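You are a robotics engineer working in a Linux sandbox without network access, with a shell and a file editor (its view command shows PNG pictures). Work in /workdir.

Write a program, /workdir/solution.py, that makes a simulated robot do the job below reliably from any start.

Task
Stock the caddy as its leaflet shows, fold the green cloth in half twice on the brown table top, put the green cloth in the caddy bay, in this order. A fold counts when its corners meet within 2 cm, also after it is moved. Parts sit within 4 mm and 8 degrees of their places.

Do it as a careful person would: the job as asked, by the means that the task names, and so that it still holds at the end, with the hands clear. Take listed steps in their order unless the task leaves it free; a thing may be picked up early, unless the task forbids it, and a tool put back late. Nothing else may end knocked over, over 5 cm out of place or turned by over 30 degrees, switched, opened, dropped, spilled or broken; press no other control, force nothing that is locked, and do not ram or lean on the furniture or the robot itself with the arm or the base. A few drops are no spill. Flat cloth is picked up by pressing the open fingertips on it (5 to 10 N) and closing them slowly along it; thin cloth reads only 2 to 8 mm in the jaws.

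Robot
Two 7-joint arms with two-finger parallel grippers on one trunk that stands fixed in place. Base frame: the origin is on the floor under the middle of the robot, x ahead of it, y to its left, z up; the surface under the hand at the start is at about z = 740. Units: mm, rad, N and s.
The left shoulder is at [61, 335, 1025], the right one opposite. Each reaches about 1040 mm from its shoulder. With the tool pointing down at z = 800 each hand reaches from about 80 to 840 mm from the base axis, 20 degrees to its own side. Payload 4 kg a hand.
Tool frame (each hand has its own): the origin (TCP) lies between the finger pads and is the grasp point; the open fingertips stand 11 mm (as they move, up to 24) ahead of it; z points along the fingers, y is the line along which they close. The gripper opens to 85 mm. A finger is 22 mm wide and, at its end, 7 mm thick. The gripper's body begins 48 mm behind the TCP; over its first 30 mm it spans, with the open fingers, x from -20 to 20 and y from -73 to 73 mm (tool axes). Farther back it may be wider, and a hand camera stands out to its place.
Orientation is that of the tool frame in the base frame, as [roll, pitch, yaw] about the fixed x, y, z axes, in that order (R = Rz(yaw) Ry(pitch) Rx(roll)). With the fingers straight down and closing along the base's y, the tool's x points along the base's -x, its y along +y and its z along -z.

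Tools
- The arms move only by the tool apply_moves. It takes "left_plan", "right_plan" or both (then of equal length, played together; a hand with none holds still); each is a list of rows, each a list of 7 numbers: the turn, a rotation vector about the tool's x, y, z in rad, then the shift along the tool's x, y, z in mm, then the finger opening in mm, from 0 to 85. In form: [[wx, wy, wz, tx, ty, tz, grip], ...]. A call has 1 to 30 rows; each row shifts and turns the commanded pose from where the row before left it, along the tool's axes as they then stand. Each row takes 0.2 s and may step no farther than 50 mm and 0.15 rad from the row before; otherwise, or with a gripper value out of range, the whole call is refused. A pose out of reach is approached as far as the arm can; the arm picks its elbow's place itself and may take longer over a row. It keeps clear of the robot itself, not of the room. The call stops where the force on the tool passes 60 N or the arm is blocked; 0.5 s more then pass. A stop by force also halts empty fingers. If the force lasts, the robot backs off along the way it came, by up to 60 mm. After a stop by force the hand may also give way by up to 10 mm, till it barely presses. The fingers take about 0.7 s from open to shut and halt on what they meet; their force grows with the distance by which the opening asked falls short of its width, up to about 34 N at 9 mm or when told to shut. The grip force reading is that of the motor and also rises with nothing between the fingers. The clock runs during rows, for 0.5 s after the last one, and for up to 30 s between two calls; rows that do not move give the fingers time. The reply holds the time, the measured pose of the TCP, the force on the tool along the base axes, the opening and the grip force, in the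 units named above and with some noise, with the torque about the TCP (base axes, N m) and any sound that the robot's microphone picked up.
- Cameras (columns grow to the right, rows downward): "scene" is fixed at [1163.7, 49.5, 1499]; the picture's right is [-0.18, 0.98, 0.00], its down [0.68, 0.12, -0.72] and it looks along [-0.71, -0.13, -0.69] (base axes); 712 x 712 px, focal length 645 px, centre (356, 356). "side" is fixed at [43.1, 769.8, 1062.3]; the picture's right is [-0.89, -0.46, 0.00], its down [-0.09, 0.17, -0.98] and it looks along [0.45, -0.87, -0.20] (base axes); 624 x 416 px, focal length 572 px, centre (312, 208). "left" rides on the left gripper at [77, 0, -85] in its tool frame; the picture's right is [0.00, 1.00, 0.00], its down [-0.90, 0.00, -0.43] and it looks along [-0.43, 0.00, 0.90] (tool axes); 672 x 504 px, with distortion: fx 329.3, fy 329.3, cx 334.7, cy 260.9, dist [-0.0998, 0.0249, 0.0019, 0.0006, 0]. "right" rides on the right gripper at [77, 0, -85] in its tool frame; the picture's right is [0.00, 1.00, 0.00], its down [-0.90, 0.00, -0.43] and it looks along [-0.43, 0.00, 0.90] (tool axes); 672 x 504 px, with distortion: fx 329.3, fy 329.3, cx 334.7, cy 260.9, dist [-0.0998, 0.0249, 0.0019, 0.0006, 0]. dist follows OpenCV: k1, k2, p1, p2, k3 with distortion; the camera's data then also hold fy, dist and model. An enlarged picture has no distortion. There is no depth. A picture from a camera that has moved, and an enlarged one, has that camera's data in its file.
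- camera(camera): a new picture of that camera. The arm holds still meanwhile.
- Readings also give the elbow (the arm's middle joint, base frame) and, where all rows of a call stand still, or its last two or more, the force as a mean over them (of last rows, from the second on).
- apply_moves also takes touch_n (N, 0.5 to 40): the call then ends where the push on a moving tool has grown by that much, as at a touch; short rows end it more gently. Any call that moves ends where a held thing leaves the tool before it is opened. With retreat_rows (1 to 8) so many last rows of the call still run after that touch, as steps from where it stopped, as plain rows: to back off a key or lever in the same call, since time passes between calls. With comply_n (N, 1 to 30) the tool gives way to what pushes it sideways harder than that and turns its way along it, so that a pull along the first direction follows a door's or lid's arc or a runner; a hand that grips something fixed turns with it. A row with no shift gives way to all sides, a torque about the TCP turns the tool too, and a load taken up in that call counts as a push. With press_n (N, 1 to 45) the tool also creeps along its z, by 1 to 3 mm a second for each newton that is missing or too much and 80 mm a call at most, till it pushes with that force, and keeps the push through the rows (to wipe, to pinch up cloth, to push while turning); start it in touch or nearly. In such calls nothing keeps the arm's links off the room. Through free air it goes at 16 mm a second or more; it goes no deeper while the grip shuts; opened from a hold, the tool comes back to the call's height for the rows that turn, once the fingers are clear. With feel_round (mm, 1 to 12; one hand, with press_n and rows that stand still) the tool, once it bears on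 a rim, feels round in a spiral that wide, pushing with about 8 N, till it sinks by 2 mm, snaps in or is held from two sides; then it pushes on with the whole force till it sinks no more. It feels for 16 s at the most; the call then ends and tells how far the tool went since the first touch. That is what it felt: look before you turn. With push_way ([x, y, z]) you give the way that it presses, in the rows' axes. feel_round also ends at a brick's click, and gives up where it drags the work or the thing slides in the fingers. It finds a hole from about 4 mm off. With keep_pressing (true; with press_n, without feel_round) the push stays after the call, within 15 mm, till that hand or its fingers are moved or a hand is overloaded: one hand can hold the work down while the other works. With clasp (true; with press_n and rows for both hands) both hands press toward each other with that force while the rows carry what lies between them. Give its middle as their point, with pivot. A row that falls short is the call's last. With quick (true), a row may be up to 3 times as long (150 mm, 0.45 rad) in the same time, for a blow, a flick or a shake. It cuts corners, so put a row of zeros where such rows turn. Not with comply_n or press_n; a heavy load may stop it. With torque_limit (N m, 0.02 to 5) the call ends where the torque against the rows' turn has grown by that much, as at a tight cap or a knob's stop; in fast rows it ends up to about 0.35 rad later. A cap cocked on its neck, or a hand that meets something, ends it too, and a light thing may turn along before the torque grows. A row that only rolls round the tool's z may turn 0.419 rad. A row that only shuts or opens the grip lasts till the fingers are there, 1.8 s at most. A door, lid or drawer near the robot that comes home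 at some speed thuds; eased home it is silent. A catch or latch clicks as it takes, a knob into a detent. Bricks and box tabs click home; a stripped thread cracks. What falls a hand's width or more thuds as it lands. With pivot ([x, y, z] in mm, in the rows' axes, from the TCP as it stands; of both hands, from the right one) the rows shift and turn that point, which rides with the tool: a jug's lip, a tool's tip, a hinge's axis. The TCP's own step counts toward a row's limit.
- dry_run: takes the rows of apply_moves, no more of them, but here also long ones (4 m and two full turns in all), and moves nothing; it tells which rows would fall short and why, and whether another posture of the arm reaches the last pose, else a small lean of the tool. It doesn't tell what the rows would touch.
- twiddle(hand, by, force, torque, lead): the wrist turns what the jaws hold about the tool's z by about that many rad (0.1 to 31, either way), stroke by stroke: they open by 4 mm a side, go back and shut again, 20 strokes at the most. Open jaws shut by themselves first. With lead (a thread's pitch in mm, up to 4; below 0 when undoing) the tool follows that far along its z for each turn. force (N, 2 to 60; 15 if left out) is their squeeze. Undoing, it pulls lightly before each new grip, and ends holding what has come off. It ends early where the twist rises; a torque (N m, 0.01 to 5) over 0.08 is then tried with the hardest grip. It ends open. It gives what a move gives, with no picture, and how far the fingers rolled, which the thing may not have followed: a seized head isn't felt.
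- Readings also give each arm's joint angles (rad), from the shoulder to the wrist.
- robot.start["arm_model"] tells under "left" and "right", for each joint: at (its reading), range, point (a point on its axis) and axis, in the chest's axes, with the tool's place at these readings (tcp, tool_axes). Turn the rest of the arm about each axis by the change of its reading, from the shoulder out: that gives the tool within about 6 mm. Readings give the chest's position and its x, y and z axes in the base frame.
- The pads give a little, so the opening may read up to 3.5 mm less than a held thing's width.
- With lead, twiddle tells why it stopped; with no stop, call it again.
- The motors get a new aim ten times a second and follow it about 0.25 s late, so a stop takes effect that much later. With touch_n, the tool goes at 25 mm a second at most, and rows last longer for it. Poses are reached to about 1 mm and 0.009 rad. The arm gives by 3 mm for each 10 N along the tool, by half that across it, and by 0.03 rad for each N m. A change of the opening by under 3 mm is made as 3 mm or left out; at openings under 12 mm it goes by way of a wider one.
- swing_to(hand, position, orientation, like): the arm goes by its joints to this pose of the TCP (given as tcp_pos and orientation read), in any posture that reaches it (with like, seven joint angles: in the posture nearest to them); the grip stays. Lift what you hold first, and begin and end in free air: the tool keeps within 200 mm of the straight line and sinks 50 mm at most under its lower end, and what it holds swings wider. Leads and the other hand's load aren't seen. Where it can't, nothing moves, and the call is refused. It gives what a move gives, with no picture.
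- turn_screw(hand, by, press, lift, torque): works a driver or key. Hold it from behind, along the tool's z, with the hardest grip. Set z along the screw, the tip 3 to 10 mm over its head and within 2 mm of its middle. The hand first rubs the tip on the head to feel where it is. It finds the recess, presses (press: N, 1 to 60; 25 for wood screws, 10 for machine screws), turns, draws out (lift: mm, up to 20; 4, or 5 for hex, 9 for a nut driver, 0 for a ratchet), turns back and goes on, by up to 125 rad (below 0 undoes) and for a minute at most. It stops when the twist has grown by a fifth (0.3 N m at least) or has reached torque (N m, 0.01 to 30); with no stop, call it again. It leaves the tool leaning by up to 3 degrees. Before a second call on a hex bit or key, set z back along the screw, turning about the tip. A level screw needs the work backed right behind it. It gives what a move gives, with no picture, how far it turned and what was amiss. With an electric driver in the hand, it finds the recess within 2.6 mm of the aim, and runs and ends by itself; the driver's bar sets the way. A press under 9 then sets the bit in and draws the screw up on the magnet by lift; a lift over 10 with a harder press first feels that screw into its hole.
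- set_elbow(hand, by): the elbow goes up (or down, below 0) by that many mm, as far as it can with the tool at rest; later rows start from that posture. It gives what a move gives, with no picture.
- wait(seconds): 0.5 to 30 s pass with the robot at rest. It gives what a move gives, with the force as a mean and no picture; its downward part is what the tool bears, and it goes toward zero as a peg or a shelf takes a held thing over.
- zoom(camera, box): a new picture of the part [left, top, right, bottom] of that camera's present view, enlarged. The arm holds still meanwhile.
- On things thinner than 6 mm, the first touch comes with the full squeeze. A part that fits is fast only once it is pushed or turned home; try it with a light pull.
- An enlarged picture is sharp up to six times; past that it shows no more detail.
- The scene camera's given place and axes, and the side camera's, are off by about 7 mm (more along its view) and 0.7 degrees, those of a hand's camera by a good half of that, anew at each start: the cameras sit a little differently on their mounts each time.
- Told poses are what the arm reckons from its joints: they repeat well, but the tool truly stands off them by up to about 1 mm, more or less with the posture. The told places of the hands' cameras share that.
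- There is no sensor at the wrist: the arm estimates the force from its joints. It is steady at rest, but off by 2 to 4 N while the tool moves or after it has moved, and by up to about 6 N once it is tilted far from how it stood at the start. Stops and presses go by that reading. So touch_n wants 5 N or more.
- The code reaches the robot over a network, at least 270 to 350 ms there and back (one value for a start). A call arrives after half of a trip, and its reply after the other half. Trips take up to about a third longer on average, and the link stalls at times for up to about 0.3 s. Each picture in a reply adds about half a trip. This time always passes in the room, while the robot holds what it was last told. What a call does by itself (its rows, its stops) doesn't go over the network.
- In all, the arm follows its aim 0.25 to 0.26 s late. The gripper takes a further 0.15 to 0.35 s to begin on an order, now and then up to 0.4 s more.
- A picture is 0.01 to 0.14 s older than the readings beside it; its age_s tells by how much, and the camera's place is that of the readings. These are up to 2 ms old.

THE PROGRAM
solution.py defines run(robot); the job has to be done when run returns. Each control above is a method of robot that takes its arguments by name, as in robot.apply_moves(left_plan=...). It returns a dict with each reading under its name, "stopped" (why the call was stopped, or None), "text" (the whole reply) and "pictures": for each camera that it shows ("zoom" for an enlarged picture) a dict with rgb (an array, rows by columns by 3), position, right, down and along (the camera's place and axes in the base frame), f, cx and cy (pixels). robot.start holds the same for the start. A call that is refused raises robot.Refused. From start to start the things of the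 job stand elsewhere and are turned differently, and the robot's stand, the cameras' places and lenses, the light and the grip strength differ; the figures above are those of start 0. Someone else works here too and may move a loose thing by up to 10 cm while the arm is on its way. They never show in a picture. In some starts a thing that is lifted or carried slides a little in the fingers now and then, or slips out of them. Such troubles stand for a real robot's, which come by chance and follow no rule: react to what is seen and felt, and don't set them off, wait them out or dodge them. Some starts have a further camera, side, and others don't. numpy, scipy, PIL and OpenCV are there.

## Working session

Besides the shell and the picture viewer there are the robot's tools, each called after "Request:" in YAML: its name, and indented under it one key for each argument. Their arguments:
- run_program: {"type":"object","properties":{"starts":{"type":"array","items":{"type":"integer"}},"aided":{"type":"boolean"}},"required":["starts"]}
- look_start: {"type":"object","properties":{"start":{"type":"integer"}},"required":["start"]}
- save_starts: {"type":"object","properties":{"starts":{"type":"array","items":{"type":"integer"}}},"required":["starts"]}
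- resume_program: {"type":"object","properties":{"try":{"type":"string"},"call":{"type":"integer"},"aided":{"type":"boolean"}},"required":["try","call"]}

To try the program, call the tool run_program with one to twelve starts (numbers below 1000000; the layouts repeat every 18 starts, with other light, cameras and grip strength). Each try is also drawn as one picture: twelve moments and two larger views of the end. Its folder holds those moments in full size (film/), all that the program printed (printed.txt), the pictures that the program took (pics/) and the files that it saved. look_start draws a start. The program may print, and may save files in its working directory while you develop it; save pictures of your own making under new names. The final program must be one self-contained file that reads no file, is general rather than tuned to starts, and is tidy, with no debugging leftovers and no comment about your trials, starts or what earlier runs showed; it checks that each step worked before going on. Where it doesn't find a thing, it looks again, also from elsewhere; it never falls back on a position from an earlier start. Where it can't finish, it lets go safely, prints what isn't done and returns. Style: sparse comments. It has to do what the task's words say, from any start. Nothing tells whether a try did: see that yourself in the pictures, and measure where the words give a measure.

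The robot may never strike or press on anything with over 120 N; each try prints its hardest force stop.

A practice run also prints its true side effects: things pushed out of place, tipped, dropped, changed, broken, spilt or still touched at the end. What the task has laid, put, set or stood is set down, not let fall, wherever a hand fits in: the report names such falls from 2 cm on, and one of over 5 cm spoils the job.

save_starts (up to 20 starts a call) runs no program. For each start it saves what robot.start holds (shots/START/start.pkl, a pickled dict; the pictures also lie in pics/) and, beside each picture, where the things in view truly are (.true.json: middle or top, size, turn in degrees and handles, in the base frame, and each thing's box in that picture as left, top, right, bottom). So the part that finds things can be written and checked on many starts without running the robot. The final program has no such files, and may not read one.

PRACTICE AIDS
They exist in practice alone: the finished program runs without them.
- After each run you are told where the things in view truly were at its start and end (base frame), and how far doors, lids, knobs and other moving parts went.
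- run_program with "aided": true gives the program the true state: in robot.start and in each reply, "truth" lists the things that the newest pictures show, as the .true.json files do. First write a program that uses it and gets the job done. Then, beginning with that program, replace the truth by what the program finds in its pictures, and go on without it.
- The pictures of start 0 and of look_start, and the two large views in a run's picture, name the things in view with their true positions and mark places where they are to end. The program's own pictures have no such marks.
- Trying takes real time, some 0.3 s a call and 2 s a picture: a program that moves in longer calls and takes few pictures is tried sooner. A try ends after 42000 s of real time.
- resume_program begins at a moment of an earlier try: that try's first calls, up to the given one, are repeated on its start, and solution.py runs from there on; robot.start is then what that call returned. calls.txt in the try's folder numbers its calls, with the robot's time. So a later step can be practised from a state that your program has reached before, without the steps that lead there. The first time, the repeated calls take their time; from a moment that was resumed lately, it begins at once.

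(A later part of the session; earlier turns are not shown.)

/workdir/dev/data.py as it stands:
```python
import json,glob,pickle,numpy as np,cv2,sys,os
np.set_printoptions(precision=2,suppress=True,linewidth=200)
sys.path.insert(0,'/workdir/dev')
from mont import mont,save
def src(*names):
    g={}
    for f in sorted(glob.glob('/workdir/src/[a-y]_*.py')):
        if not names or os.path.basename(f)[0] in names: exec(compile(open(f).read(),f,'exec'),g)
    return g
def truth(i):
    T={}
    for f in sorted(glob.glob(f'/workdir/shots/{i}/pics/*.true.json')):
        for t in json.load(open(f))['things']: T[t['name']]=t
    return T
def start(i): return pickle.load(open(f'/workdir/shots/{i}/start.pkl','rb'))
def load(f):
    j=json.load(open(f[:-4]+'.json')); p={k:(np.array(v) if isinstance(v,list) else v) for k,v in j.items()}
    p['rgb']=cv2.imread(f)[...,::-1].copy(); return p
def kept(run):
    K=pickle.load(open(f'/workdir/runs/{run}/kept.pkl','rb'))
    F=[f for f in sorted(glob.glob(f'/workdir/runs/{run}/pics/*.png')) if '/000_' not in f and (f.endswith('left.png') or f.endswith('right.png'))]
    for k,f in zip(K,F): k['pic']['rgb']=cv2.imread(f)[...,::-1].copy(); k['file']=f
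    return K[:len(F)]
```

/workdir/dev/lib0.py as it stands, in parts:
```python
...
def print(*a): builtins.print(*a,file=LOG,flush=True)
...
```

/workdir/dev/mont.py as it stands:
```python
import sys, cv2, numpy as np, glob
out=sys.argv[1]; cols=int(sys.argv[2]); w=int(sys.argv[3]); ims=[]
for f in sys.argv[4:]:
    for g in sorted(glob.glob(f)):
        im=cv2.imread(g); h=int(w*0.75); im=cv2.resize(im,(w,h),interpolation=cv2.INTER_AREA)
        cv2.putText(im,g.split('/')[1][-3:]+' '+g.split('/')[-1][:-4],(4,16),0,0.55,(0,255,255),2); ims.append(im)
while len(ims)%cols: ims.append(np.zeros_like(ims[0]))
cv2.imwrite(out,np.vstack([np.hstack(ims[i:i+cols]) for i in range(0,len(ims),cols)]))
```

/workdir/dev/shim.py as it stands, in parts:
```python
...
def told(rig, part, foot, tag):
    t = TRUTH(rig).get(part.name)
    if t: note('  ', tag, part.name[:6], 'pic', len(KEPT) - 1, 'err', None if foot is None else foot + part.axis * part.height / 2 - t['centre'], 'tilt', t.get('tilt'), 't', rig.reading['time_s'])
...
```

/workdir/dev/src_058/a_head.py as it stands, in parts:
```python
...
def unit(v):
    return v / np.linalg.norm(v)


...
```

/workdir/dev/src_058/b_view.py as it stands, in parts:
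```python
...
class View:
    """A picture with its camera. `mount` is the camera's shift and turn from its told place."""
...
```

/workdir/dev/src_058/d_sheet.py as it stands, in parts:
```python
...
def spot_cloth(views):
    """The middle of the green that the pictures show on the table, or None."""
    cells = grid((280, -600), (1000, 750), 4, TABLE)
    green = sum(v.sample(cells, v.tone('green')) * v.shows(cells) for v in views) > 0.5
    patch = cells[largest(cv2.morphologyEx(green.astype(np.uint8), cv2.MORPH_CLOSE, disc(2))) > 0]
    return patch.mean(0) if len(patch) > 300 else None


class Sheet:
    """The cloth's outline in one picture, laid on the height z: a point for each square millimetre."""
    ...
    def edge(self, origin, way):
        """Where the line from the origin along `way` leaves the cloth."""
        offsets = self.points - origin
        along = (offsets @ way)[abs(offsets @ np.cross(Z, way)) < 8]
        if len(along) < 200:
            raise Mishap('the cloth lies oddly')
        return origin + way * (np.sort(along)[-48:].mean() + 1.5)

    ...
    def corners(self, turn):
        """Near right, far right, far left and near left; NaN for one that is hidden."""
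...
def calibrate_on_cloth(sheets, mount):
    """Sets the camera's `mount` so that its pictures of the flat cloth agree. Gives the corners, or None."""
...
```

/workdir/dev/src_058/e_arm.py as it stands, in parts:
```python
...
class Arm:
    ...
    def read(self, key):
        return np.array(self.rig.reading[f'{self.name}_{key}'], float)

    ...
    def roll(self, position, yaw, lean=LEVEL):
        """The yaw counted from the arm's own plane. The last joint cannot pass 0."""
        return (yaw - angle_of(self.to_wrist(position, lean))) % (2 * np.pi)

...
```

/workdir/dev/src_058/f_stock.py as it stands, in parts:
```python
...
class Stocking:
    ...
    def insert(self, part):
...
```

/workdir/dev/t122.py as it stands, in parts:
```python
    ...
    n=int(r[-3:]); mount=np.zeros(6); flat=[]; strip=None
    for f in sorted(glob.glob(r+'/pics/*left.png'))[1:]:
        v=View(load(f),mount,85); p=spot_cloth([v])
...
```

View /workdir/dev/a.png

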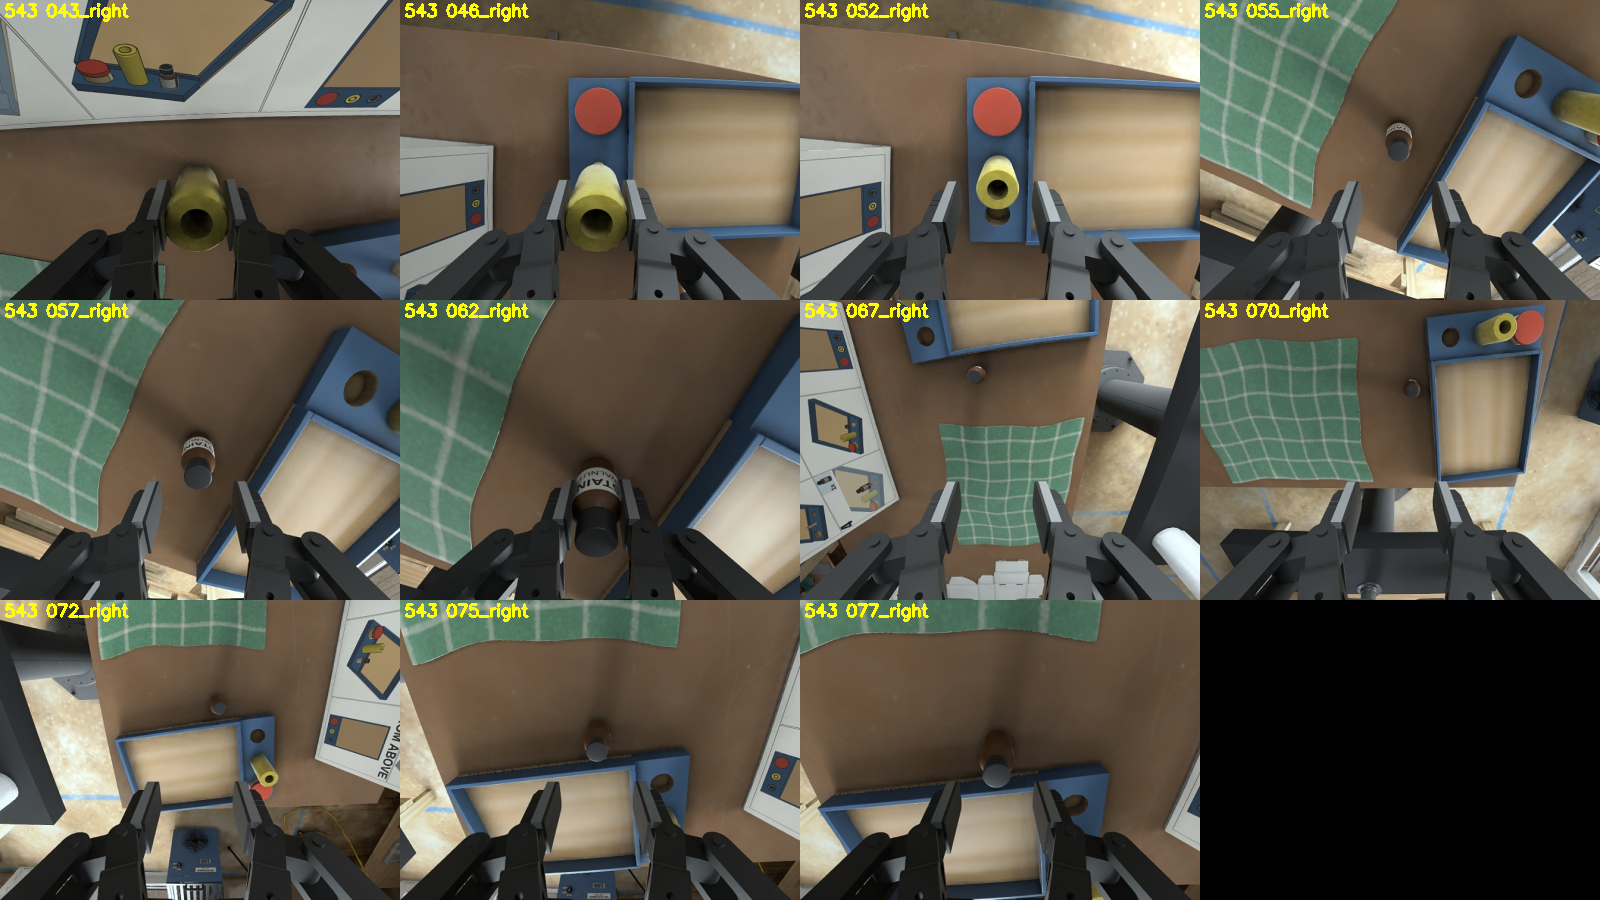

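View /workdir/dev/b.png

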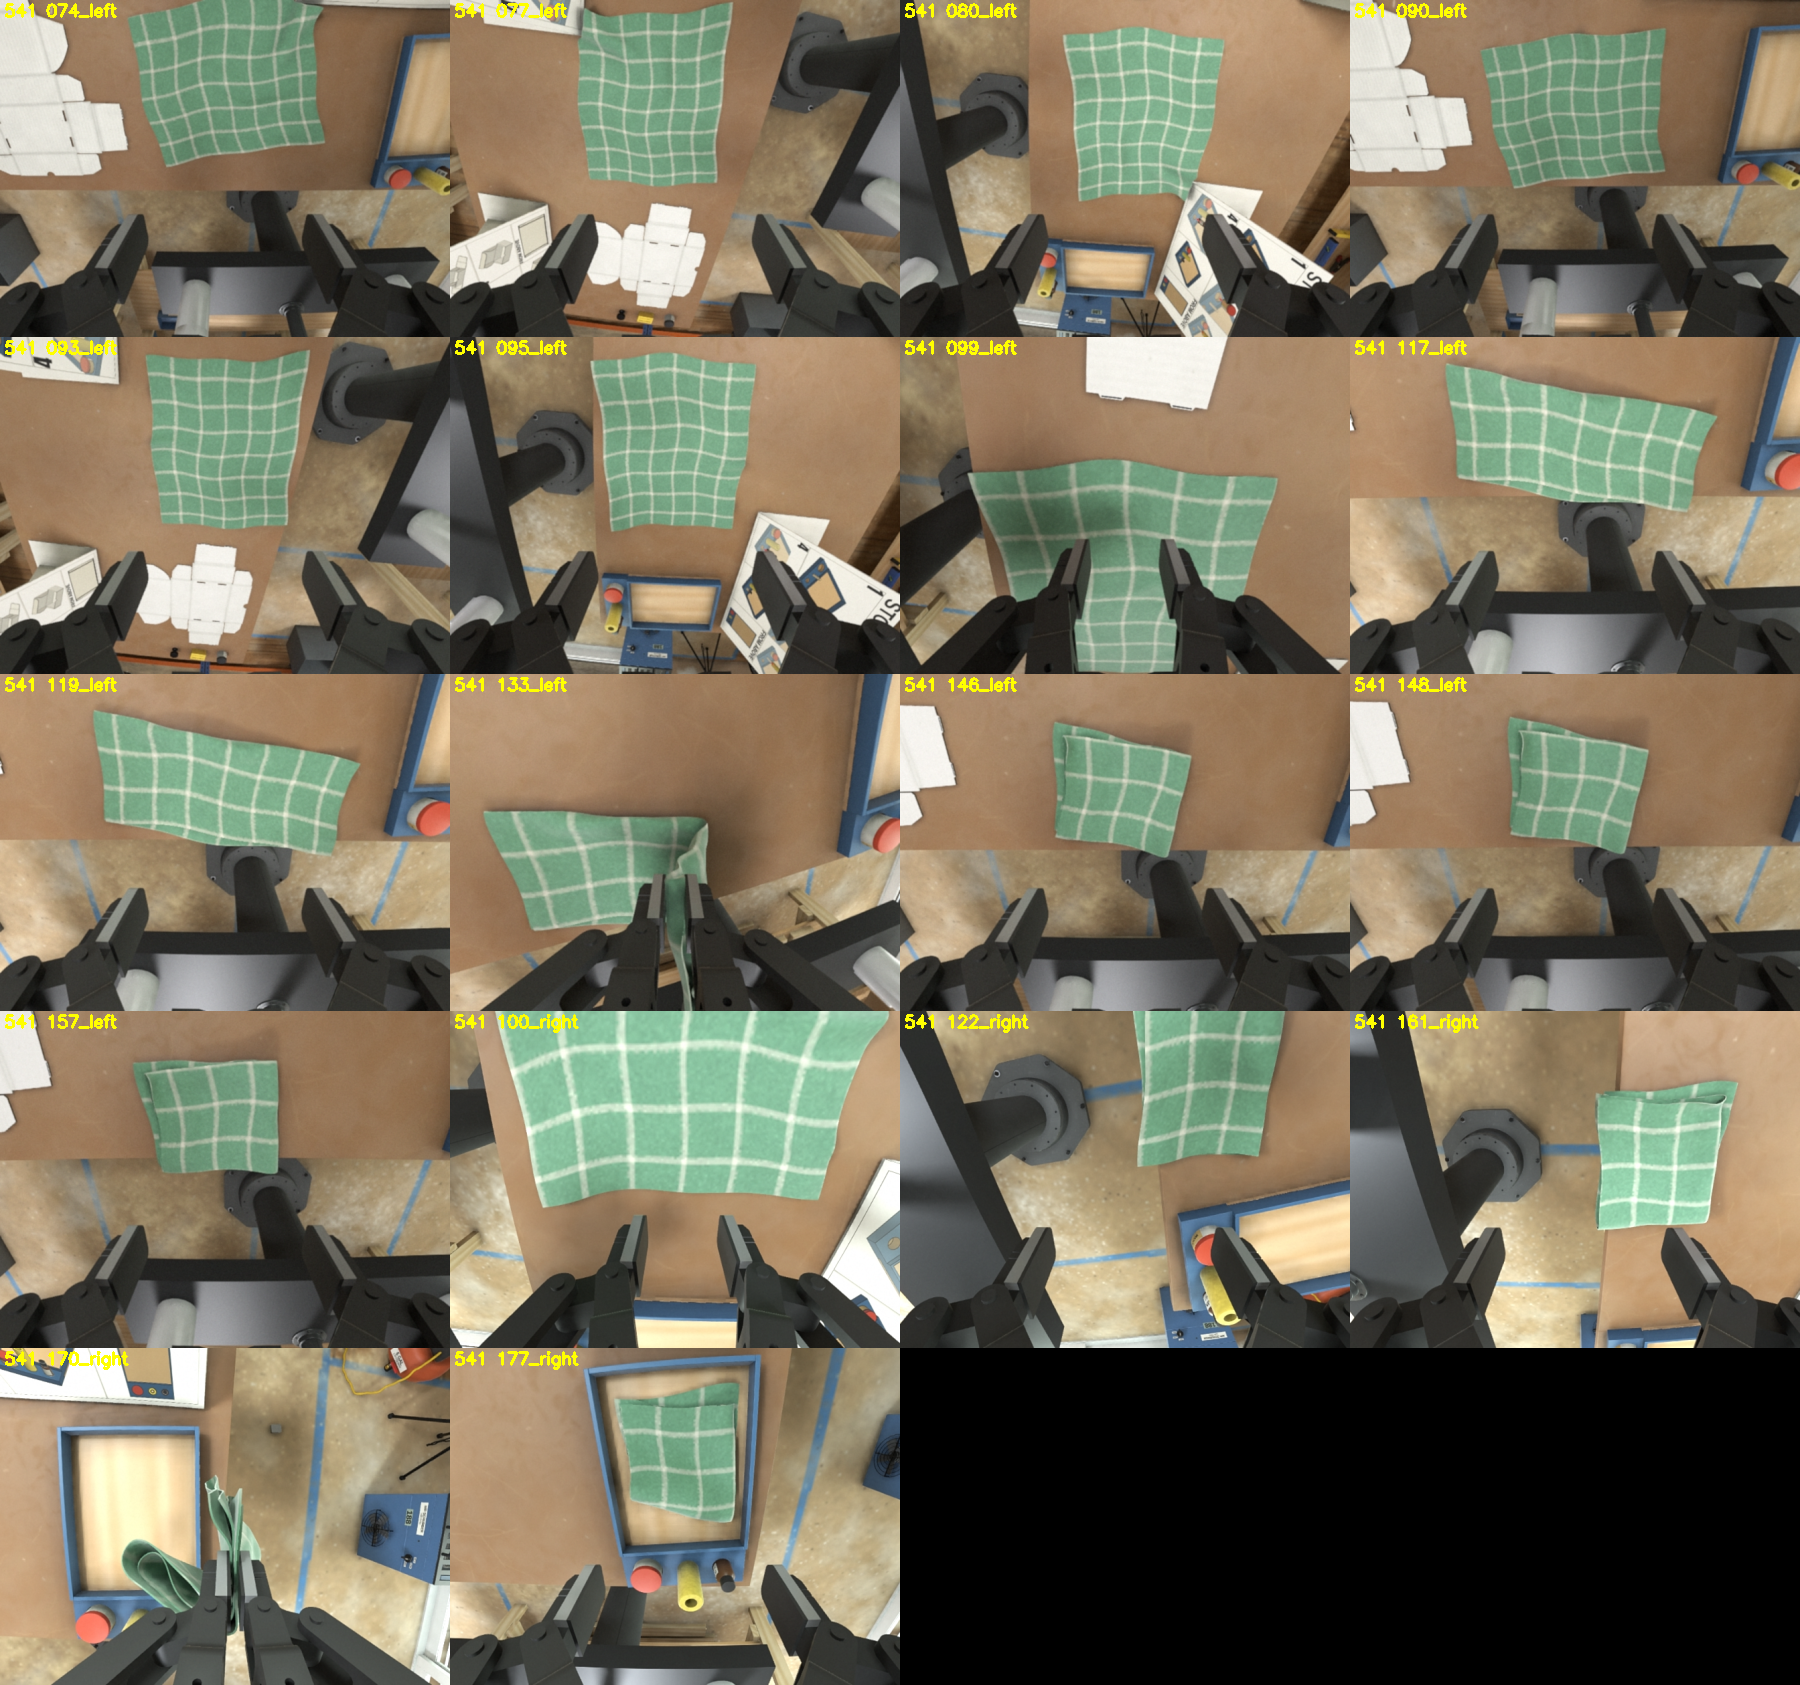

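```bash
cd /workdir; grep -h -A0 -E "fold2|fold1|bay |hung|laid|clamped|pushed" runs/056_start510/printed.txt | cut -c1-220; grep -n "def gaps" -A14 src/*.py | cut -c1-220; cat dev/t95.py; ls dev/x2*
```

```text
import sys,glob,re,ast,numpy as np
np.set_printoptions(precision=1,suppress=True,linewidth=220)
R=[]
for r in sorted(sum((glob.glob(f'runs/{a}_*') for a in sys.argv[1:]),[])):
    L=open(r+'/log.txt').read().splitlines()
    P=[l for l in L if l.startswith('PLAN')]
    if not P or not any(l.startswith('bay') for l in L): continue
    v=ast.literal_eval('['+P[-1][5:].replace('] [','], [')+']'); across=np.array(v[0]); inward=np.array([across[1],-across[0]])
    G=ast.literal_eval('['+[l for l in L if l.startswith('GOAL')][-1][5:].replace('] [','], [')+']')
    tr=lambda t,k=0:np.array(ast.literal_eval(re.match(r'(\w+) (\[\[.*\]\]) \[',[l for l in L if l.startswith(t+' ')][k])[2]),float)
    f=lambda p:np.array([p[:2]@inward,p[:2]@across])
    d=lambda T:T[:2].mean(0)-T[2:].mean(0)
    B=tr('bay'); b=d(B)
    row=[*f(tr('clamped')[:2].mean(0)[:2]-v[1]),*f(tr('arc3')[2:].mean(0)[:2]-G[3]),*f(tr('fold2')[2:].mean(0)-tr('arc3')[2:].mean(0)),*f(d(tr('down'))),*f(d(tr('leftoff'))),*f(d(tr('opened'))),*f(d(tr('fold2'))),-b[1],b[0],
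      max(np.linalg.norm(p-q) for p in tr('fold2') for q in tr('fold2')),max(np.linalg.norm(p-q) for p in B for q in B)]
    R.append(row); print(r[5:8],r[-3:],'%2d'%(int(r[-3:])%18),' '.join('%5.1f'%x for x in row))
print('            corner err | near err  | base moved| down      | leftoff   | opened    | fold2     | bay       | gap table, bay')
R=np.array(R); print('          ',' '.join('%5.1f'%x for x in R.mean(0))); print('          ',' '.join('%5.1f'%x for x in R.std(0)))
dev/x2.py
dev/x20.py
dev/x21.py
dev/x22.py
dev/x23.py
dev/x24.py
```

```bash
cd /workdir; python3 dev/mont.py dev/a.png 4 400 'runs/058_start544/pics/0[89]*_left.png' 'runs/058_start544/pics/1*_left.png' 'runs/058_start538/pics/00[1-9]_right.png' 'runs/058_start538/pics/01*_right.png'; diff dev/final_055.py dev/final_058.py
```

```text
1462,1463c1462,1463
<             mirrored = [p - corner - 2 * ((p - corner) @ across) * across + inward + extra * across
<                         for p, extra in ((held, 24), (tip, -1))]
---
>             mirrored = [p - corner - 2 * ((p - corner) @ across) * across + extra
>                         for p, extra in ((held, 24.5 * across), (tip, -0.5 * across - 2.5 * inward))]
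1498c1498
<         sheet, _, point = self.bring_out(4, self.INSET, 0, 21 + more, 31 + more)
---
>         sheet, _, point = self.bring_out(4, self.INSET, 0, 22.5 + more, 32.5 + more)
```

View /workdir/dev/a.png

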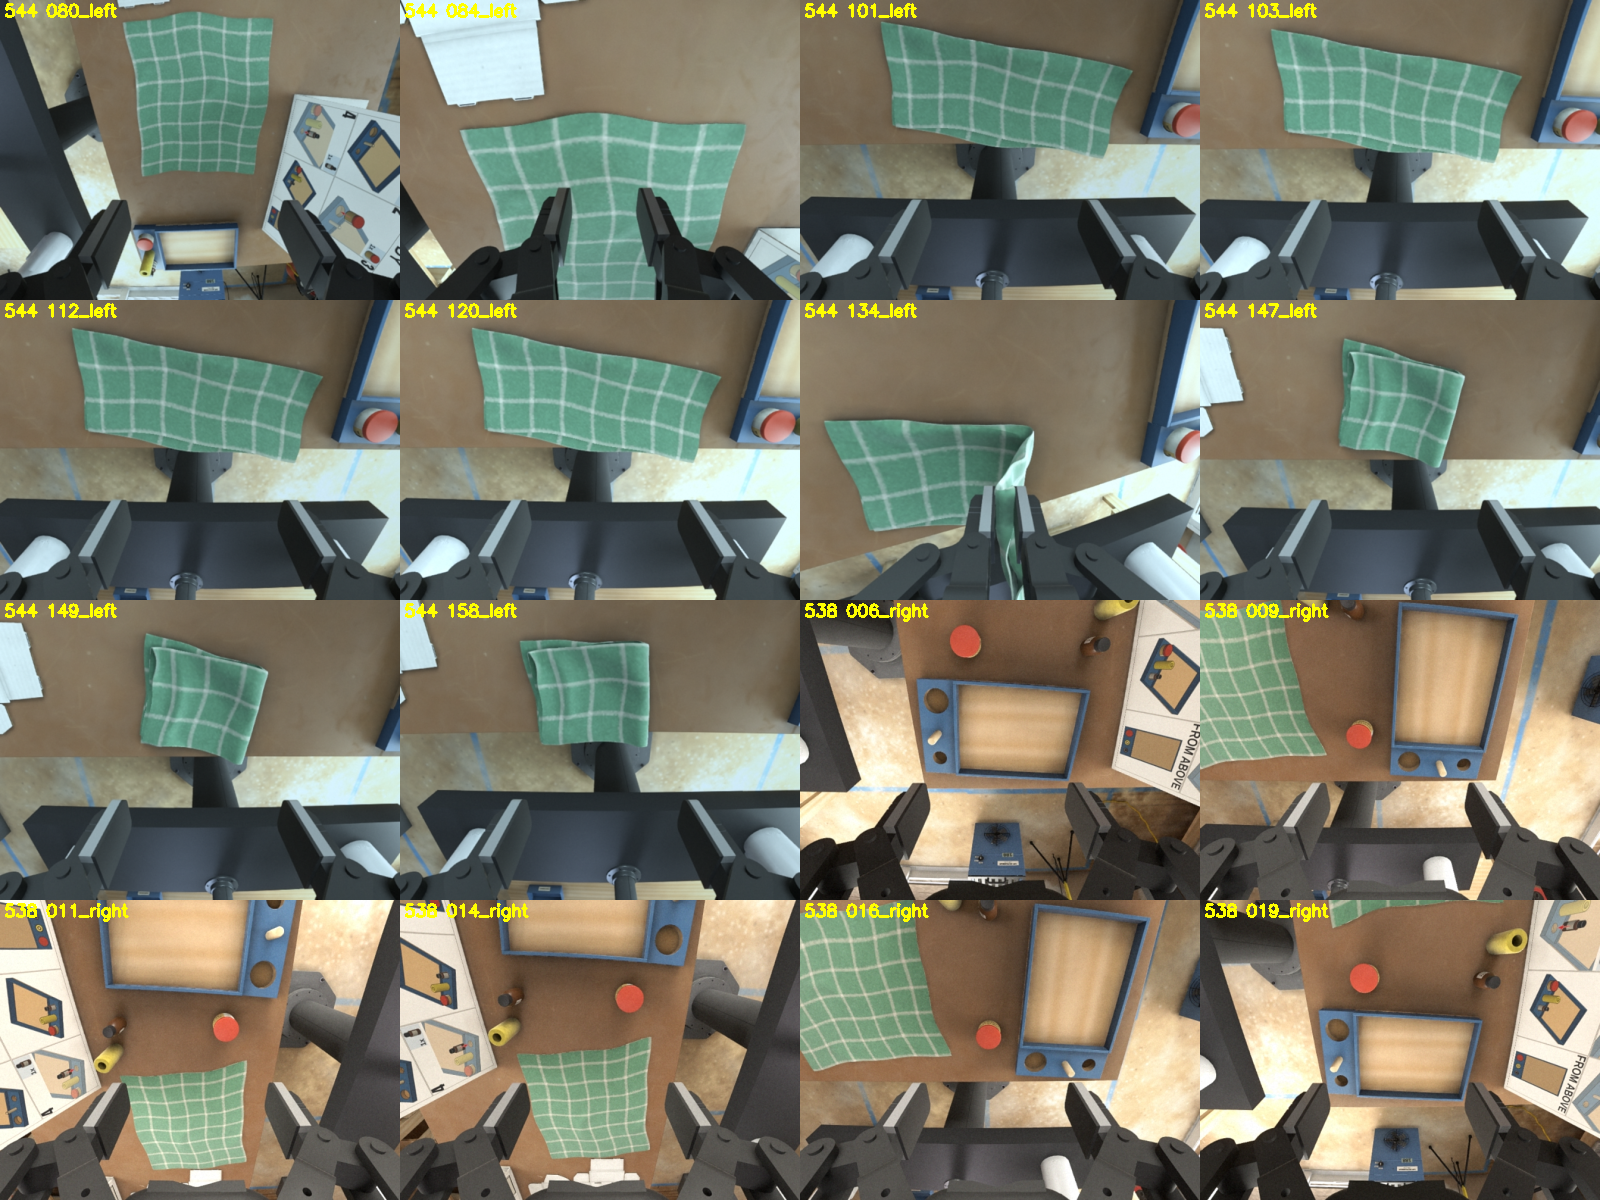

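```bash
cd /workdir; ls runs/056_start510 runs/057_start522; cat > dev/t123.py <<'EOF'
import sys,glob,re,ast,numpy as np
np.set_printoptions(precision=1,suppress=True,linewidth=220)
R=[]
for r in sorted(sum((glob.glob(f'runs/{a}_*') for a in sys.argv[1:]),[])):
    try: L=open(r+'/log.txt').read().splitlines()
    except Exception: continue
    P=[l for l in L if l.startswith('PLAN')]
    if not P or not any(l.startswith('fold2') for l in L): continue
    v=ast.literal_eval('['+P[-1][5:].replace('] [','], [')+']'); across=np.array(v[0]); inward=np.array([across[1],-across[0]])
    tr=lambda t,k=0:np.array(ast.literal_eval(re.match(r'(\w+) (\[\[.*\]\]) \[',[l for l in L if l.startswith(t+' ')][k])[2]),float)
    f=lambda p:np.array([p[:2]@inward,p[:2]@across])
    T=tr('fold2'); F=tr('fold1')
    g=lambda T:max(np.linalg.norm(p-q) for p in T for q in T)
    S=T.copy(); S[:2,:2]+=-3.5*inward+0.5*across
    row=[np.linalg.norm(F[0]-F[1]),np.linalg.norm(F[2]-F[3]),*f(T[:2].mean(0)-T[2:].mean(0)),g(T),g(S)]
    R.append(row); print(r[5:8],r[-3:],'%2d'%(int(r[-3:])%18),' '.join('%5.1f'%x for x in row))
R=np.array(R); print('mean      ',' '.join('%5.1f'%x for x in R.mean(0))); print('sd        ',' '.join('%5.1f'%x for x in R.std(0)))
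EOF
python3 dev/t123.py 053 056 057; grep -n "def gaps" -A10 src/*.py | cut -c1-250; ls src; cat dev/x23.py | head -40
```

```text
runs/056_start510:
calls.txt
film
film.png
kept.pkl
log.txt
pics
printed.txt
solution.py

runs/057_start522:
calls.txt
film
film.png
kept.pkl
log.txt
pics
printed.txt
solution.py
053 474  6  11.0   6.8  -7.1   0.4  12.1  15.5
053 475  7  10.2   7.3  -7.4  -1.2  12.1  15.4
053 476  8  10.8   6.8  -6.5  -0.5  11.0  14.4
053 477  9   9.8   7.7  -3.6   2.9   8.9  11.7
053 478 10  10.5   7.3  -5.7   0.6   9.5  12.9
053 479 11  10.2   7.3  -6.3  -5.0  12.7  14.5
053 480 12   9.4   5.9  -7.5  -3.8  13.6  16.6
053 481 13  10.0   5.9  -7.6  -3.3  13.6  16.7
053 482 14   8.6   6.8 -10.3  -2.0  13.0  16.4
053 483 15  10.2   5.9  -5.8   4.6  11.2  13.9
053 484 16   9.0   7.7 -11.7  -5.9  18.0  21.0
053 485 17   9.1   6.8  -7.1  -3.2  12.4  15.5
056 510  6  11.0   6.8  -6.6  -3.5  11.7  13.6
056 511  7  10.0   6.8  -7.2  -2.7  11.4  14.5
056 512  8  10.4   5.9  -9.6  -3.5  14.6  17.7
056 513  9   9.9   6.8 -10.1  -0.1  13.0  16.5
056 514 10   9.5   6.8  -5.1   0.1   9.1  12.4
056 515 11   9.9   7.3  -5.8  -1.5  10.4  13.6
056 516 12   9.5   5.5  -8.8  -5.4  15.2  18.1
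056 517 13  11.6   8.1  -3.3   1.4   8.3  11.7
056 518 14  10.5   7.7  -4.7   0.8   8.7  11.7
056 519 15  10.2   6.8  -5.9   2.1  10.3  13.1
056 520 16  10.8   7.5  -8.4  -1.3  12.4  15.5
056 521 17   9.9   7.3  -5.6   0.0  10.0  13.4
057 522  0  11.1   6.8  -4.6   0.3  10.2  13.6
057 523  1   7.9   4.6  -3.3   2.1   7.0  10.4
057 524  2   9.8   7.7  -5.3  -1.9  10.6  13.6
057 526  4   9.9   5.9  -8.4  -4.4  13.9  16.9
057 527  5   8.8   6.8  -7.8  -1.7  11.4  14.6
057 528  6  13.2   6.8  -2.0   5.8  12.0  13.5
057 529  7  11.2   6.8  -6.1   3.6  11.7  14.8
057 530  8  11.2   5.9  -6.5  -0.6  11.0  14.4
057 533 11  10.0   5.9  -5.9  -1.4  10.0  13.4
mean        10.2   6.7  -6.6  -0.9  11.6  14.6
sd           1.0   0.8   2.1   2.8   2.2   2.1
a_head.py
b_view.py
c_caddy.py
d_parts.py
d_sheet.py
e_arm.py
f_stock.py
g_fold.py
h_main.py
import glob
s=''.join(open(f).read() for f in sorted(glob.glob('src/[a-y]_*.py')))+open('dev/shim.py').read()
def rep(a,b):
    global s
    assert s.count(a)==1,a; s=s.replace(a,b)
rep("        self.check_stowed()\n","        self.check_stowed()\n        experiment(self)\n")
rep("        self.measure(4)\n","        _, C = self.measure(4)\n        left.look_at(C[2], self.turn + np.pi, 220)\n")
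s+='''
from scipy.ndimage import gaussian_filter1d
def crease_gap(arm, caddy):
    across = heading(wrap(caddy.pose[2], np.pi)); left = np.cross(Z, across)
    v = arm.look_at(caddy.bay + 30 * across, np.pi, 280)
    sh = Sheet(v, caddy.bay, 749, 170); P = sh.points; way = unit(across - left)
    c = P[np.argpartition(P @ way, -12)[-12:]].mean(0) + 1.8 * way
    a = unit(sh.edge(c - 30 * across + 40 * left, -left) - sh.edge(c - 120 * across + 40 * left, -left)); out = np.cross(Z, a)
    t = np.arange(-6, 42, .25); d = np.arange(12, 24.)
    L = v.sample(c - t[None, :, None] * a + d[:, None, None] * out + 3 * Z, v.shades)[..., 1].mean(0)
    sl = gaussian_filter1d(L, 3, order=1); sl[t < 4] = -9; sl[t > 33] = -9
    return c, a, out, t[np.argmax(sl)]
def experiment(job):
    rig, arm, caddy = job.rig, job.rig.right, job.stocking.caddy
    k = min(CAD, key=lambda k: dist(CAD[k], {t['name']: t for t in rig.robot.start['truth']}.get('blue caddy', TRUTH(rig)['blue caddy'])['centre']))
    e, d = ((22, 14), (22, 32), (50, 14))[k % 3]
    note('VAR', k, e, d)
    arm.go(dict(grip=0))
    c, a, out, gap = crease_gap(arm, caddy); gaps(rig, 'S0'); note('GAP', c[:2].tolist(), a[:2].tolist(), gap)
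    first = gap
    for n, z in enumerate((9, 7.5, 6, 4.5, 3)):
        lean = -0.35 * a
        p = at(c - (gap + e) * a + d * out, Caddy.FLOOR + z + 3.8) + 10 * a
        arm.go(dict(tip=p + 60 * Z, lean=lean))
        arm.go(dict(tip=p + 15 * Z), dict(tip=p), step=10, rest=2)
        f0 = arm.read('contact_force'); z0 = arm.position[2] + 24 * arm.axes[2, 2] - 3.8 - 746
        arm.go(dict(tip=p + 8 * a), step=2, rest=2)
        note('STROKE', z, round(z0, 1), f0, arm.read('contact_force'))
        arm.go(dict(by=10 * Z), dict(by=40 * Z), step=15)
        c, a, out, gap = crease_gap(arm, caddy); gaps(rig, f'S{n + 1}'); note('GAP', c[:2].tolist(), a[:2].tolist(), gap)
'''
compile(s,'s','exec'); open('solution.py','w').write(s)
```

```bash
cd /workdir; cat > dev/t124.py <<'EOF'
import sys,glob,re,ast,numpy as np
np.set_printoptions(precision=1,suppress=True,linewidth=220)
R={}
for r in sorted(sum((glob.glob(f'runs/{a}_*') for a in sys.argv[1:]),[])):
    try: L=open(r+'/log.txt').read().splitlines()
    except Exception: continue
    P=[l for l in L if l.startswith('PLAN')]
    if not P or not any(l.startswith('bay') for l in L): continue
    v=ast.literal_eval('['+P[-1][5:].replace('] [','], [')+']'); across=np.array(v[0]); inward=np.array([across[1],-across[0]])
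    tr=lambda t,k=0:np.array(ast.literal_eval(re.match(r'(\w+) (\[\[.*\]\]) \[',[l for l in L if l.startswith(t+' ')][k])[2]),float)
    for t in ('fold1','clamped','arc3','down','fold2','pushed','hung','laid','bay'):
        try: T=tr(t,-1 if t=='pushed' else 0)
        except Exception: continue
        a,i=across,inward
        if t=='pushed': a,i=np.array([0,1.]),np.array([1.,0])
        if t in('hung','laid','bay'): a,i=np.array([1.,0]),np.array([0,-1.])
        Q=np.c_[T[:,:2]@i,T[:,:2]@a,T[:,2]]
        if t in('fold1','clamped','arc3'): Q=np.r_[Q[:2]-Q[:2].mean(0),Q[2:]-Q[2:].mean(0)]
        else: Q=Q-Q.mean(0)
        R.setdefault(t,[]).append(Q.ravel())
for t,v in R.items():
    v=np.array(v); print('%-8s'%t,len(v),' | '.join(' '.join('%5.1f'%x for x in p) for p in v.mean(0).reshape(4,3))); print('%-8s'%'  sd',len(v),' | '.join(' '.join('%5.1f'%x for x in p) for p in v.std(0).reshape(4,3)))
EOF
python3 dev/t124.py 053 056; cat dev/shim.py | head -60
```

```text
fold1    24  -1.9  -4.3   1.7 |   1.9   4.3  -1.7 |   1.1   3.2  -0.5 |  -1.1  -3.2   0.5
  sd     24   0.4   0.4   0.4 |   0.4   0.4   0.4 |   0.3   0.3   0.1 |   0.3   0.3   0.1
clamped  24  -1.9  -4.0   1.9 |   1.9   4.0  -1.9 |   1.1   3.2  -0.5 |  -1.1  -3.2   0.5
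  sd     24   0.4   0.4   0.3 |   0.4   0.4   0.3 |   0.3   0.3   0.1 |   0.3   0.3   0.1
arc3     24  -2.2   2.3   1.4 |   2.2  -2.3  -1.4 |   1.2   3.0  -0.5 |  -1.2  -3.0   0.5
  sd     24   2.3   1.7   2.4 |   2.3   1.7   2.4 |   0.4   0.3   0.1 |   0.4   0.3   0.1
down     24  -2.6  -2.2  14.3 |   2.9  -3.9  13.9 |   1.0   6.1 -14.7 |  -1.4   0.1 -13.6
  sd     24   1.1   1.3   0.8 |   1.3   1.2   1.8 |   1.1   0.8   1.1 |   1.2   0.8   1.1
fold2    24  -5.9   0.6  -0.7 |  -1.0  -1.8   3.1 |   4.7   3.7  -1.7 |   2.3  -2.5  -0.7
  sd     24   1.3   1.8   0.8 |   1.1   1.2   0.7 |   0.9   1.3   0.2 |   1.2   1.4   0.2
pushed   24  -3.8   3.3  -2.7 |  -2.1  -1.1   5.2 |   4.0   2.1  -2.1 |   1.9  -4.3  -0.4
  sd     24   1.1   1.5   1.3 |   1.0   1.3   0.9 |   0.8   1.1   1.0 |   1.0   1.3   0.7
hung     24  -4.7   0.9   5.0 |   1.2   3.9   2.2 |  -1.2  -3.8  -4.9 |   4.7  -1.0  -2.3
  sd     24   1.5   1.2   1.0 |   1.2   1.2   1.1 |   1.0   1.2   0.8 |   1.2   0.7   0.9
laid     24  -0.0   5.7   6.5 |   6.6  -1.9   6.2 |  -7.7  -1.0 -10.5 |   1.1  -2.7  -2.3
  sd     24   2.2   1.3   1.4 |   2.7   1.2   1.9 |   2.5   1.6   2.1 |   1.9   1.5   1.1
bay      24  -2.9   6.2  -0.2 |   2.5  -2.4   2.8 |   0.2   0.4  -2.1 |   0.3  -4.2  -0.5
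  sd     24   1.1   1.5   0.7 |   1.1   1.6   0.3 |   0.8   1.3   0.4 |   0.8   1.5   0.5
# ---- dev shim
import builtins, time, pickle
np.set_printoptions(precision=1, suppress=True, linewidth=200)
LOG = open('log.txt', 'w'); T0 = time.time(); KEPT = []; _TR = {}
def note(*a): builtins.print(*a, file=LOG, flush=True)
def TRUTH(rig):
    for t in rig.reading.get('truth') or []: _TR[t['name']] = t
    return _TR
def keep(arm, picture):
    KEPT.append(dict(hand=arm.name, pic={k: v for k, v in picture.items() if k != 'rgb'}, mount=arm.mount.copy(), width=arm.width,
                     pos=arm.position, axes=arm.axes, time=arm.rig.reading['time_s'], truth={k: v for k, v in TRUTH(arm.rig).items() if 'mailer' not in k}))
    pickle.dump(KEPT, open('kept.pkl', 'wb'))
def told(rig, part, foot, tag):
    t = TRUTH(rig).get(part.name)
    if t: note('  ', tag, part.name[:6], 'pic', len(KEPT) - 1, 'err', None if foot is None else foot + part.axis * part.height / 2 - t['centre'], 'tilt', t.get('tilt'), 't', rig.reading['time_s'])
LAY={0: [440, 133, 1047], 1: [513, 178, 1006], 2: [452, 84, 1089], 3: [518, 167, 1016], 4: [451, 91, 1085], 5: [507, 197, 997], 6: [376, 18, 991], 7: [498, 218, 982], 8: [450, 91, 1073], 9: [456, 56, 983], 10: [453, 77, 1071], 11: [376, -6, 1084], 12: [534, 100, 1018], 13: [375, 29, 1032], 14: [512, 181, 1012], 15: [432, 159, 1090], 16: [453, 82, 1039], 17: [376, 10, 1022]}
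def layout(robot):
    p=np.array(robot.start['left_tcp_pos']); return min(LAY,key=lambda k:np.linalg.norm(p-LAY[k]))
def true_corners(rig): return np.array(TRUTH(rig)['green cloth']['own_corners'])
def gaps(rig, tag):
    if 'green cloth' not in TRUTH(rig): return note(tag, 't', rig.reading['time_s'])
    C = true_corners(rig); t = TRUTH(rig)['green cloth']
    note(tag, C.astype(int).tolist(), np.array([np.linalg.norm(C[i]-C[j]) for i, j in [(0,1),(3,2),(0,3),(1,2),(0,2),(1,3)]]).round().astype(int), t['top_z'], t['lies_open'], 't', rig.reading['time_s'], 'wall', round(time.time()-T0))
def peek(rig, P, half=170, cam='scene'):
    pic = rig.robot.start['pictures'].get(cam)
    if pic is None: return
    v = View(pic); u = v.project(P); k = half * v.focal[0] / v.local(P)[2]; H, W = pic['rgb'].shape[:2]
    box = [int(max(0, u[0]-k)), int(max(0, u[1]-k)), int(min(W, u[0]+k)), int(min(H, u[1]+k))]
    if box[2] - box[0] > 20 and box[3] - box[1] > 20: rig.robot.zoom(camera=cam, box=box)
CAD = {0:(570,-308),1:(617,-214),2:(559,-338),3:(586,-272),4:(513,-364),5:(610,-221),6:(521,-358),7:(538,-224),8:(556,-333),9:(604,-321),10:(553,-318),11:(550,-361),12:(587,-319),13:(600,-366),14:(668,-265),15:(571,-253),16:(568,-298),17:(545,-367)}
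def layout(rig): return min(CAD, key=lambda k: dist(CAD[k], TRUTH(rig)['blue caddy']['centre']))
def AIDED(rig): return 'green cloth' in TRUTH(rig)
def nadir(arm, p, yaw, tag):
    if not np.isfinite(p).all(): return
    arm.fly(arm.pulled_in(at(p, TABLE + 135) + 77 * heading(yaw)), yaw); arm.look(); note(tag, len(KEPT) - 1, p.round(1).tolist())
def flap(rig, tag):
    if AIDED(rig):
        arm = rig.right; note('FLAP', tag, ((true_corners(rig) - arm.position) @ arm.axes - 24 * Z).round().astype(int).tolist())
```

```bash
cd /workdir; cat > dev/t125.py <<'EOF'
import sys; sys.path.insert(0,'dev')
from data import *
from multiprocessing import Pool
g=src(); g['note']=lambda *a:None; globals().update(g)
def one(r):
    n=int(r[-3:]); mount=np.zeros(6); flat=[]; strip=None
    for f in sorted(glob.glob(r+'/pics/*left.png'))[1:]:
        v=View(load(f),mount,85); p=spot_cloth([v])
        if p is None or v.told[2]<1030: continue
        try: s=Sheet(v,p)
        except Exception: continue
        k=round(np.log2(305*365/s.area))
        if k==0 and v.told[2]>1180: flat.append((v,p,f))
        if k==1: strip=(v,p,f)
    groups=[flat[-3:]]
    if len(flat)>=6:
        i=[i for i in range(1,len(flat)) if int(os.path.basename(flat[i][2])[:3])-int(os.path.basename(flat[i-1][2])[:3])>6]
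        if i: groups=[flat[i[0]-3:i[0]]]+groups
    for G in groups:
        C=calibrate_on_cloth([Sheet(v,p) for v,p,_ in G],mount)
    sheet=Sheet(*groups[-1][0][:2]); across=unit(C[2:].mean(0)-C[:2].mean(0)); m=C.mean(0)
    e=[(sheet.edge(m,s*across)-m)@across for s in (1,-1)]
    s=Sheet(strip[0],strip[1],744); K=s.corners(0)
    sides=np.linalg.norm(C-np.roll(C,-1,0),axis=1); ss=np.linalg.norm(K-np.roll(K,-1,0),axis=1)
    return '%d %2d drawn %d mid %.1f (%.1f %.1f) flat %s strip %s'%(n,n%18,len(groups)-1,e[0]-e[1],*e,sides.round(1),ss.round(1))
rs=sorted(sum((glob.glob(f'runs/{a}_*') for a in sys.argv[1:]),[]))
with Pool(4) as p:
    for l in p.map(one,rs): print(l)
EOF
nproc; timeout 560 python3 dev/t125.py 054 055 058 2>&1 | tail -40
```

```text
2
Traceback (most recent call last):
  File "/workdir/dev/t125.py", line 2, in <module>
    from data import *
  File "/workdir/dev/data.py", line 4, in <module>
    from mont import mont,save
  File "/workdir/dev/mont.py", line 8, in <module>
    cv2.imwrite(out,np.vstack([np.hstack(ims[i:i+cols]) for i in range(0,len(ims),cols)]))
                    ~~~~~~~~~^^^^^^^^^^^^^^^^^^^^^^^^^^^^^^^^^^^^^^^^^^^^^^^^^^^^^^^^^^^^
ValueError: need at least one array to concatenate
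```

```bash
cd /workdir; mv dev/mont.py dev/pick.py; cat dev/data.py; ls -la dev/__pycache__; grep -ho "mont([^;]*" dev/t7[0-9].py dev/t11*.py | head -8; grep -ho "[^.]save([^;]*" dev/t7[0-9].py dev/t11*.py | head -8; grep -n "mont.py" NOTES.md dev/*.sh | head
```

```text
import json,glob,pickle,numpy as np,cv2,sys,os
np.set_printoptions(precision=2,suppress=True,linewidth=200)
sys.path.insert(0,'/workdir/dev')
from mont import mont,save
def src(*names):
    g={}
    for f in sorted(glob.glob('/workdir/src/[a-y]_*.py')):
        if not names or os.path.basename(f)[0] in names: exec(compile(open(f).read(),f,'exec'),g)
    return g
def truth(i):
    T={}
    for f in sorted(glob.glob(f'/workdir/shots/{i}/pics/*.true.json')):
        for t in json.load(open(f))['things']: T[t['name']]=t
    return T
def start(i): return pickle.load(open(f'/workdir/shots/{i}/start.pkl','rb'))
def load(f):
    j=json.load(open(f[:-4]+'.json')); p={k:(np.array(v) if isinstance(v,list) else v) for k,v in j.items()}
    p['rgb']=cv2.imread(f)[...,::-1].copy(); return p
def kept(run):
    K=pickle.load(open(f'/workdir/runs/{run}/kept.pkl','rb'))
    F=[f for f in sorted(glob.glob(f'/workdir/runs/{run}/pics/*.png')) if '/000_' not in f and (f.endswith('left.png') or f.endswith('right.png'))]
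    for k,f in zip(K,F): k['pic']['rgb']=cv2.imread(f)[...,::-1].copy(); k['file']=f
    return K[:len(F)]
mont([cv2.resize(load(f)['rgb'],(224,168),interpolation=cv2.INTER_AREA) for f in F],7,1,[os.path.basename(f)[:3] for f in F]))
mont(ims,4,1,lab))
mont(ims,6,1,lab))
mont(ims,3,0.6,lab))
mont(I,8,0.7,L))
mont(ims,4,1,lab))
mont(ims,min(8,max(4,len(ims)//3)),1,lab))
mont(ims,3,1,['a']*6))
 save('dev/a.png',mont(ims,3,0.6,lab))
 save('dev/a.png',mont(ims,min(8,max(4,len(ims)//3)),1,lab))
 save('dev/a.png',mont(ims,6,1,lab))ls: cannot access 'dev/__pycache__': No such file or directory
```

```bash
cd /workdir; cat > dev/mont.py <<'EOF'
import cv2, numpy as np
def mont(ims, cols, scale=1, labels=None):
    ims=[cv2.resize(np.ascontiguousarray(i),None,fx=scale,fy=scale,interpolation=cv2.INTER_AREA).astype(np.uint8) for i in ims]
    h,w=max(i.shape[0] for i in ims),max(i.shape[1] for i in ims); rows=-(-len(ims)//cols)
    out=np.zeros((rows*h,cols*w,3),np.uint8)
    for k,i in enumerate(ims):
        y,x=k//cols*h,k%cols*w; out[y:y+i.shape[0],x:x+i.shape[1]]=i if i.ndim==3 else i[...,None]
        if labels: cv2.putText(out,str(labels[k]),(x+4,y+16),0,0.55,(255,255,0),2)
    return out
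def save(f, im): cv2.imwrite(f, np.ascontiguousarray(im[...,::-1]))
EOF
sed -i 's/Pool(4)/Pool(2)/' dev/t125.py; timeout 560 python3 dev/t125.py 054 055 058 2>&1 | tail -40
```

```text
486  0 drawn 0 mid 366.8 (195.4 -171.4) flat [305.8 364.8 304.1 365.2] strip [147.9 366.6 151.4 365. ]
487  1 drawn 1 mid 359.1 (194.9 -164.2) flat [305.5 364.9 305.5 364.9] strip [147.  361.  150.8 362.8]
488  2 drawn 0 mid 366.9 (195.2 -171.6) flat [305.9 365.  304.8 364.8] strip [148.1 368.4 151.6 368.2]
489  3 drawn 0 mid 367.0 (195.1 -171.9) flat [305.1 365.5 304.8 364.7] strip [150.7 367.6 151.6 367.5]
490  4 drawn 0 mid 366.9 (195.3 -171.6) flat [305.7 364.6 304.2 365.4] strip [150.6 367.5 150.4 369. ]
491  5 drawn 0 mid 366.9 (195.5 -171.4) flat [305.2 365.  304.9 364.9] strip [145.5 368.  151.2 363.5]
492  6 drawn 0 mid 367.0 (195.2 -171.8) flat [304.9 365.  304.9 365.2] strip [149.7 367.2 150.8 367.1]
493  7 drawn 0 mid 366.6 (195.1 -171.4) flat [305.3 365.  304.3 365.2] strip [151.2 366.3 150.7 370.1]
494  8 drawn 0 mid 366.3 (194.8 -171.5) flat [305.3 365.1 304.3 365.1] strip [152.3 368.1 151.6 371.3]
495  9 drawn 0 mid 366.8 (195.1 -171.8) flat [305.3 365.2 304.7 364.9] strip [148.3 367.9 150.9 366.6]
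496 10 drawn 0 mid 366.8 (195.4 -171.4) flat [305.7 364.5 304.  365.5] strip [143.9 368.1 150.9 366.1]
497 11 drawn 0 mid 367.0 (195.3 -171.7) flat [305.3 364.7 304.7 365.3] strip [145.1 367.6 151.3 363.4]
498 12 drawn 0 mid 367.3 (195.3 -172.0) flat [305.3 364.8 304.5 365.2] strip [144.2 366.8 151.4 362.5]
499 13 drawn 0 mid 367.3 (195.3 -172.0) flat [305.3 365.  304.3 365.1] strip [150.7 367.  151.3 367.1]
500 14 drawn 0 mid 366.9 (195.3 -171.5) flat [304.8 365.1 304.8 365.2] strip [148.4 367.  151.4 367. ]
501 15 drawn 0 mid 366.6 (194.9 -171.7) flat [305.5 364.4 304.2 366.4] strip [152.1 369.5 151.4 367.1]
502 16 drawn 0 mid 370.3 (198.5 -171.8) flat [305.2 365.6 304.1 364.8] strip [152.  367.5 150.8 367.5]
503 17 drawn 0 mid 367.0 (195.3 -171.6) flat [305.1 364.9 304.8 365.2] strip [150.9 368.3 150.6 367.3]
504  0 drawn 0 mid 366.9 (195.4 -171.6) flat [305.1 365.  304.4 365.3] strip [150.6 366.9 151.1 367.4]
505  1 drawn 1 mid 356.7 (194.8 -161.9) flat [305.5 364.8 305.5 364.8] strip [149.8 360.1 151.  363.7]
506  2 drawn 0 mid 366.5 (195.3 -171.2) flat [307.  364.7 304.5 365.4] strip [146.9 368.2 150.1 366. ]
507  3 drawn 0 mid 366.7 (195.3 -171.4) flat [305.2 364.8 304.4 365.6] strip [148.2 366.5 150.8 367.6]
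508  4 drawn 0 mid 367.1 (195.4 -171.7) flat [305.1 365.  304.6 365.1] strip [146.8 366.4 151.9 364.4]
509  5 drawn 0 mid 366.7 (195.2 -171.5) flat [305.4 364.9 304.4 365.1] strip [149.  367.7 150.6 369.3]
534 12 drawn 0 mid 367.0 (195.2 -171.8) flat [305.  365.1 304.8 365.1] strip [146.  366.4 151.6 364.5]
535 13 drawn 0 mid 367.4 (195.6 -171.8) flat [305.1 365.3 304.8 364.8] strip [150.6 367.1 152.1 367.4]
536 14 drawn 0 mid 367.5 (195.4 -172.1) flat [305.7 365.2 304.4 364.8] strip [149.7 369.1 149.8 366.1]
537 15 drawn 0 mid 366.7 (195.0 -171.7) flat [305.1 364.6 304.7 366.1] strip [147.4 367.2 152.4 365.7]
538 16 drawn 0 mid 367.9 (196.7 -171.2) flat [305.3 365.4 303.8 364.8] strip [148.1 367.3 150.8 367.8]
539 17 drawn 0 mid 366.4 (195.0 -171.4) flat [305.2 365.2 304.7 364.9] strip [150.3 367.7 151.7 367.2]
540  0 drawn 0 mid 366.7 (195.3 -171.4) flat [305.4 364.5 304.4 365.5] strip [146.7 367.2 151.3 368.1]
541  1 drawn 1 mid 359.4 (195.2 -164.1) flat [305.8 364.8 305.8 364.8] strip [148.4 361.9 150.9 363.9]
542  2 drawn 0 mid 366.7 (195.1 -171.6) flat [306.3 365.  304.5 364.9] strip [146.1 367.1 151.3 367.1]
543  3 drawn 0 mid 366.9 (195.3 -171.5) flat [305.1 364.9 304.8 365.2] strip [151.2 368.  151.8 366.7]
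544  4 drawn 0 mid 367.4 (195.6 -171.8) flat [305.  365.5 304.6 365. ] strip [149.1 367.8 151.3 379.3]
545  5 drawn 0 mid 366.8 (195.1 -171.6) flat [304.9 365.  304.9 365.1] strip [144.1 367.7 150.9 366.2]
```

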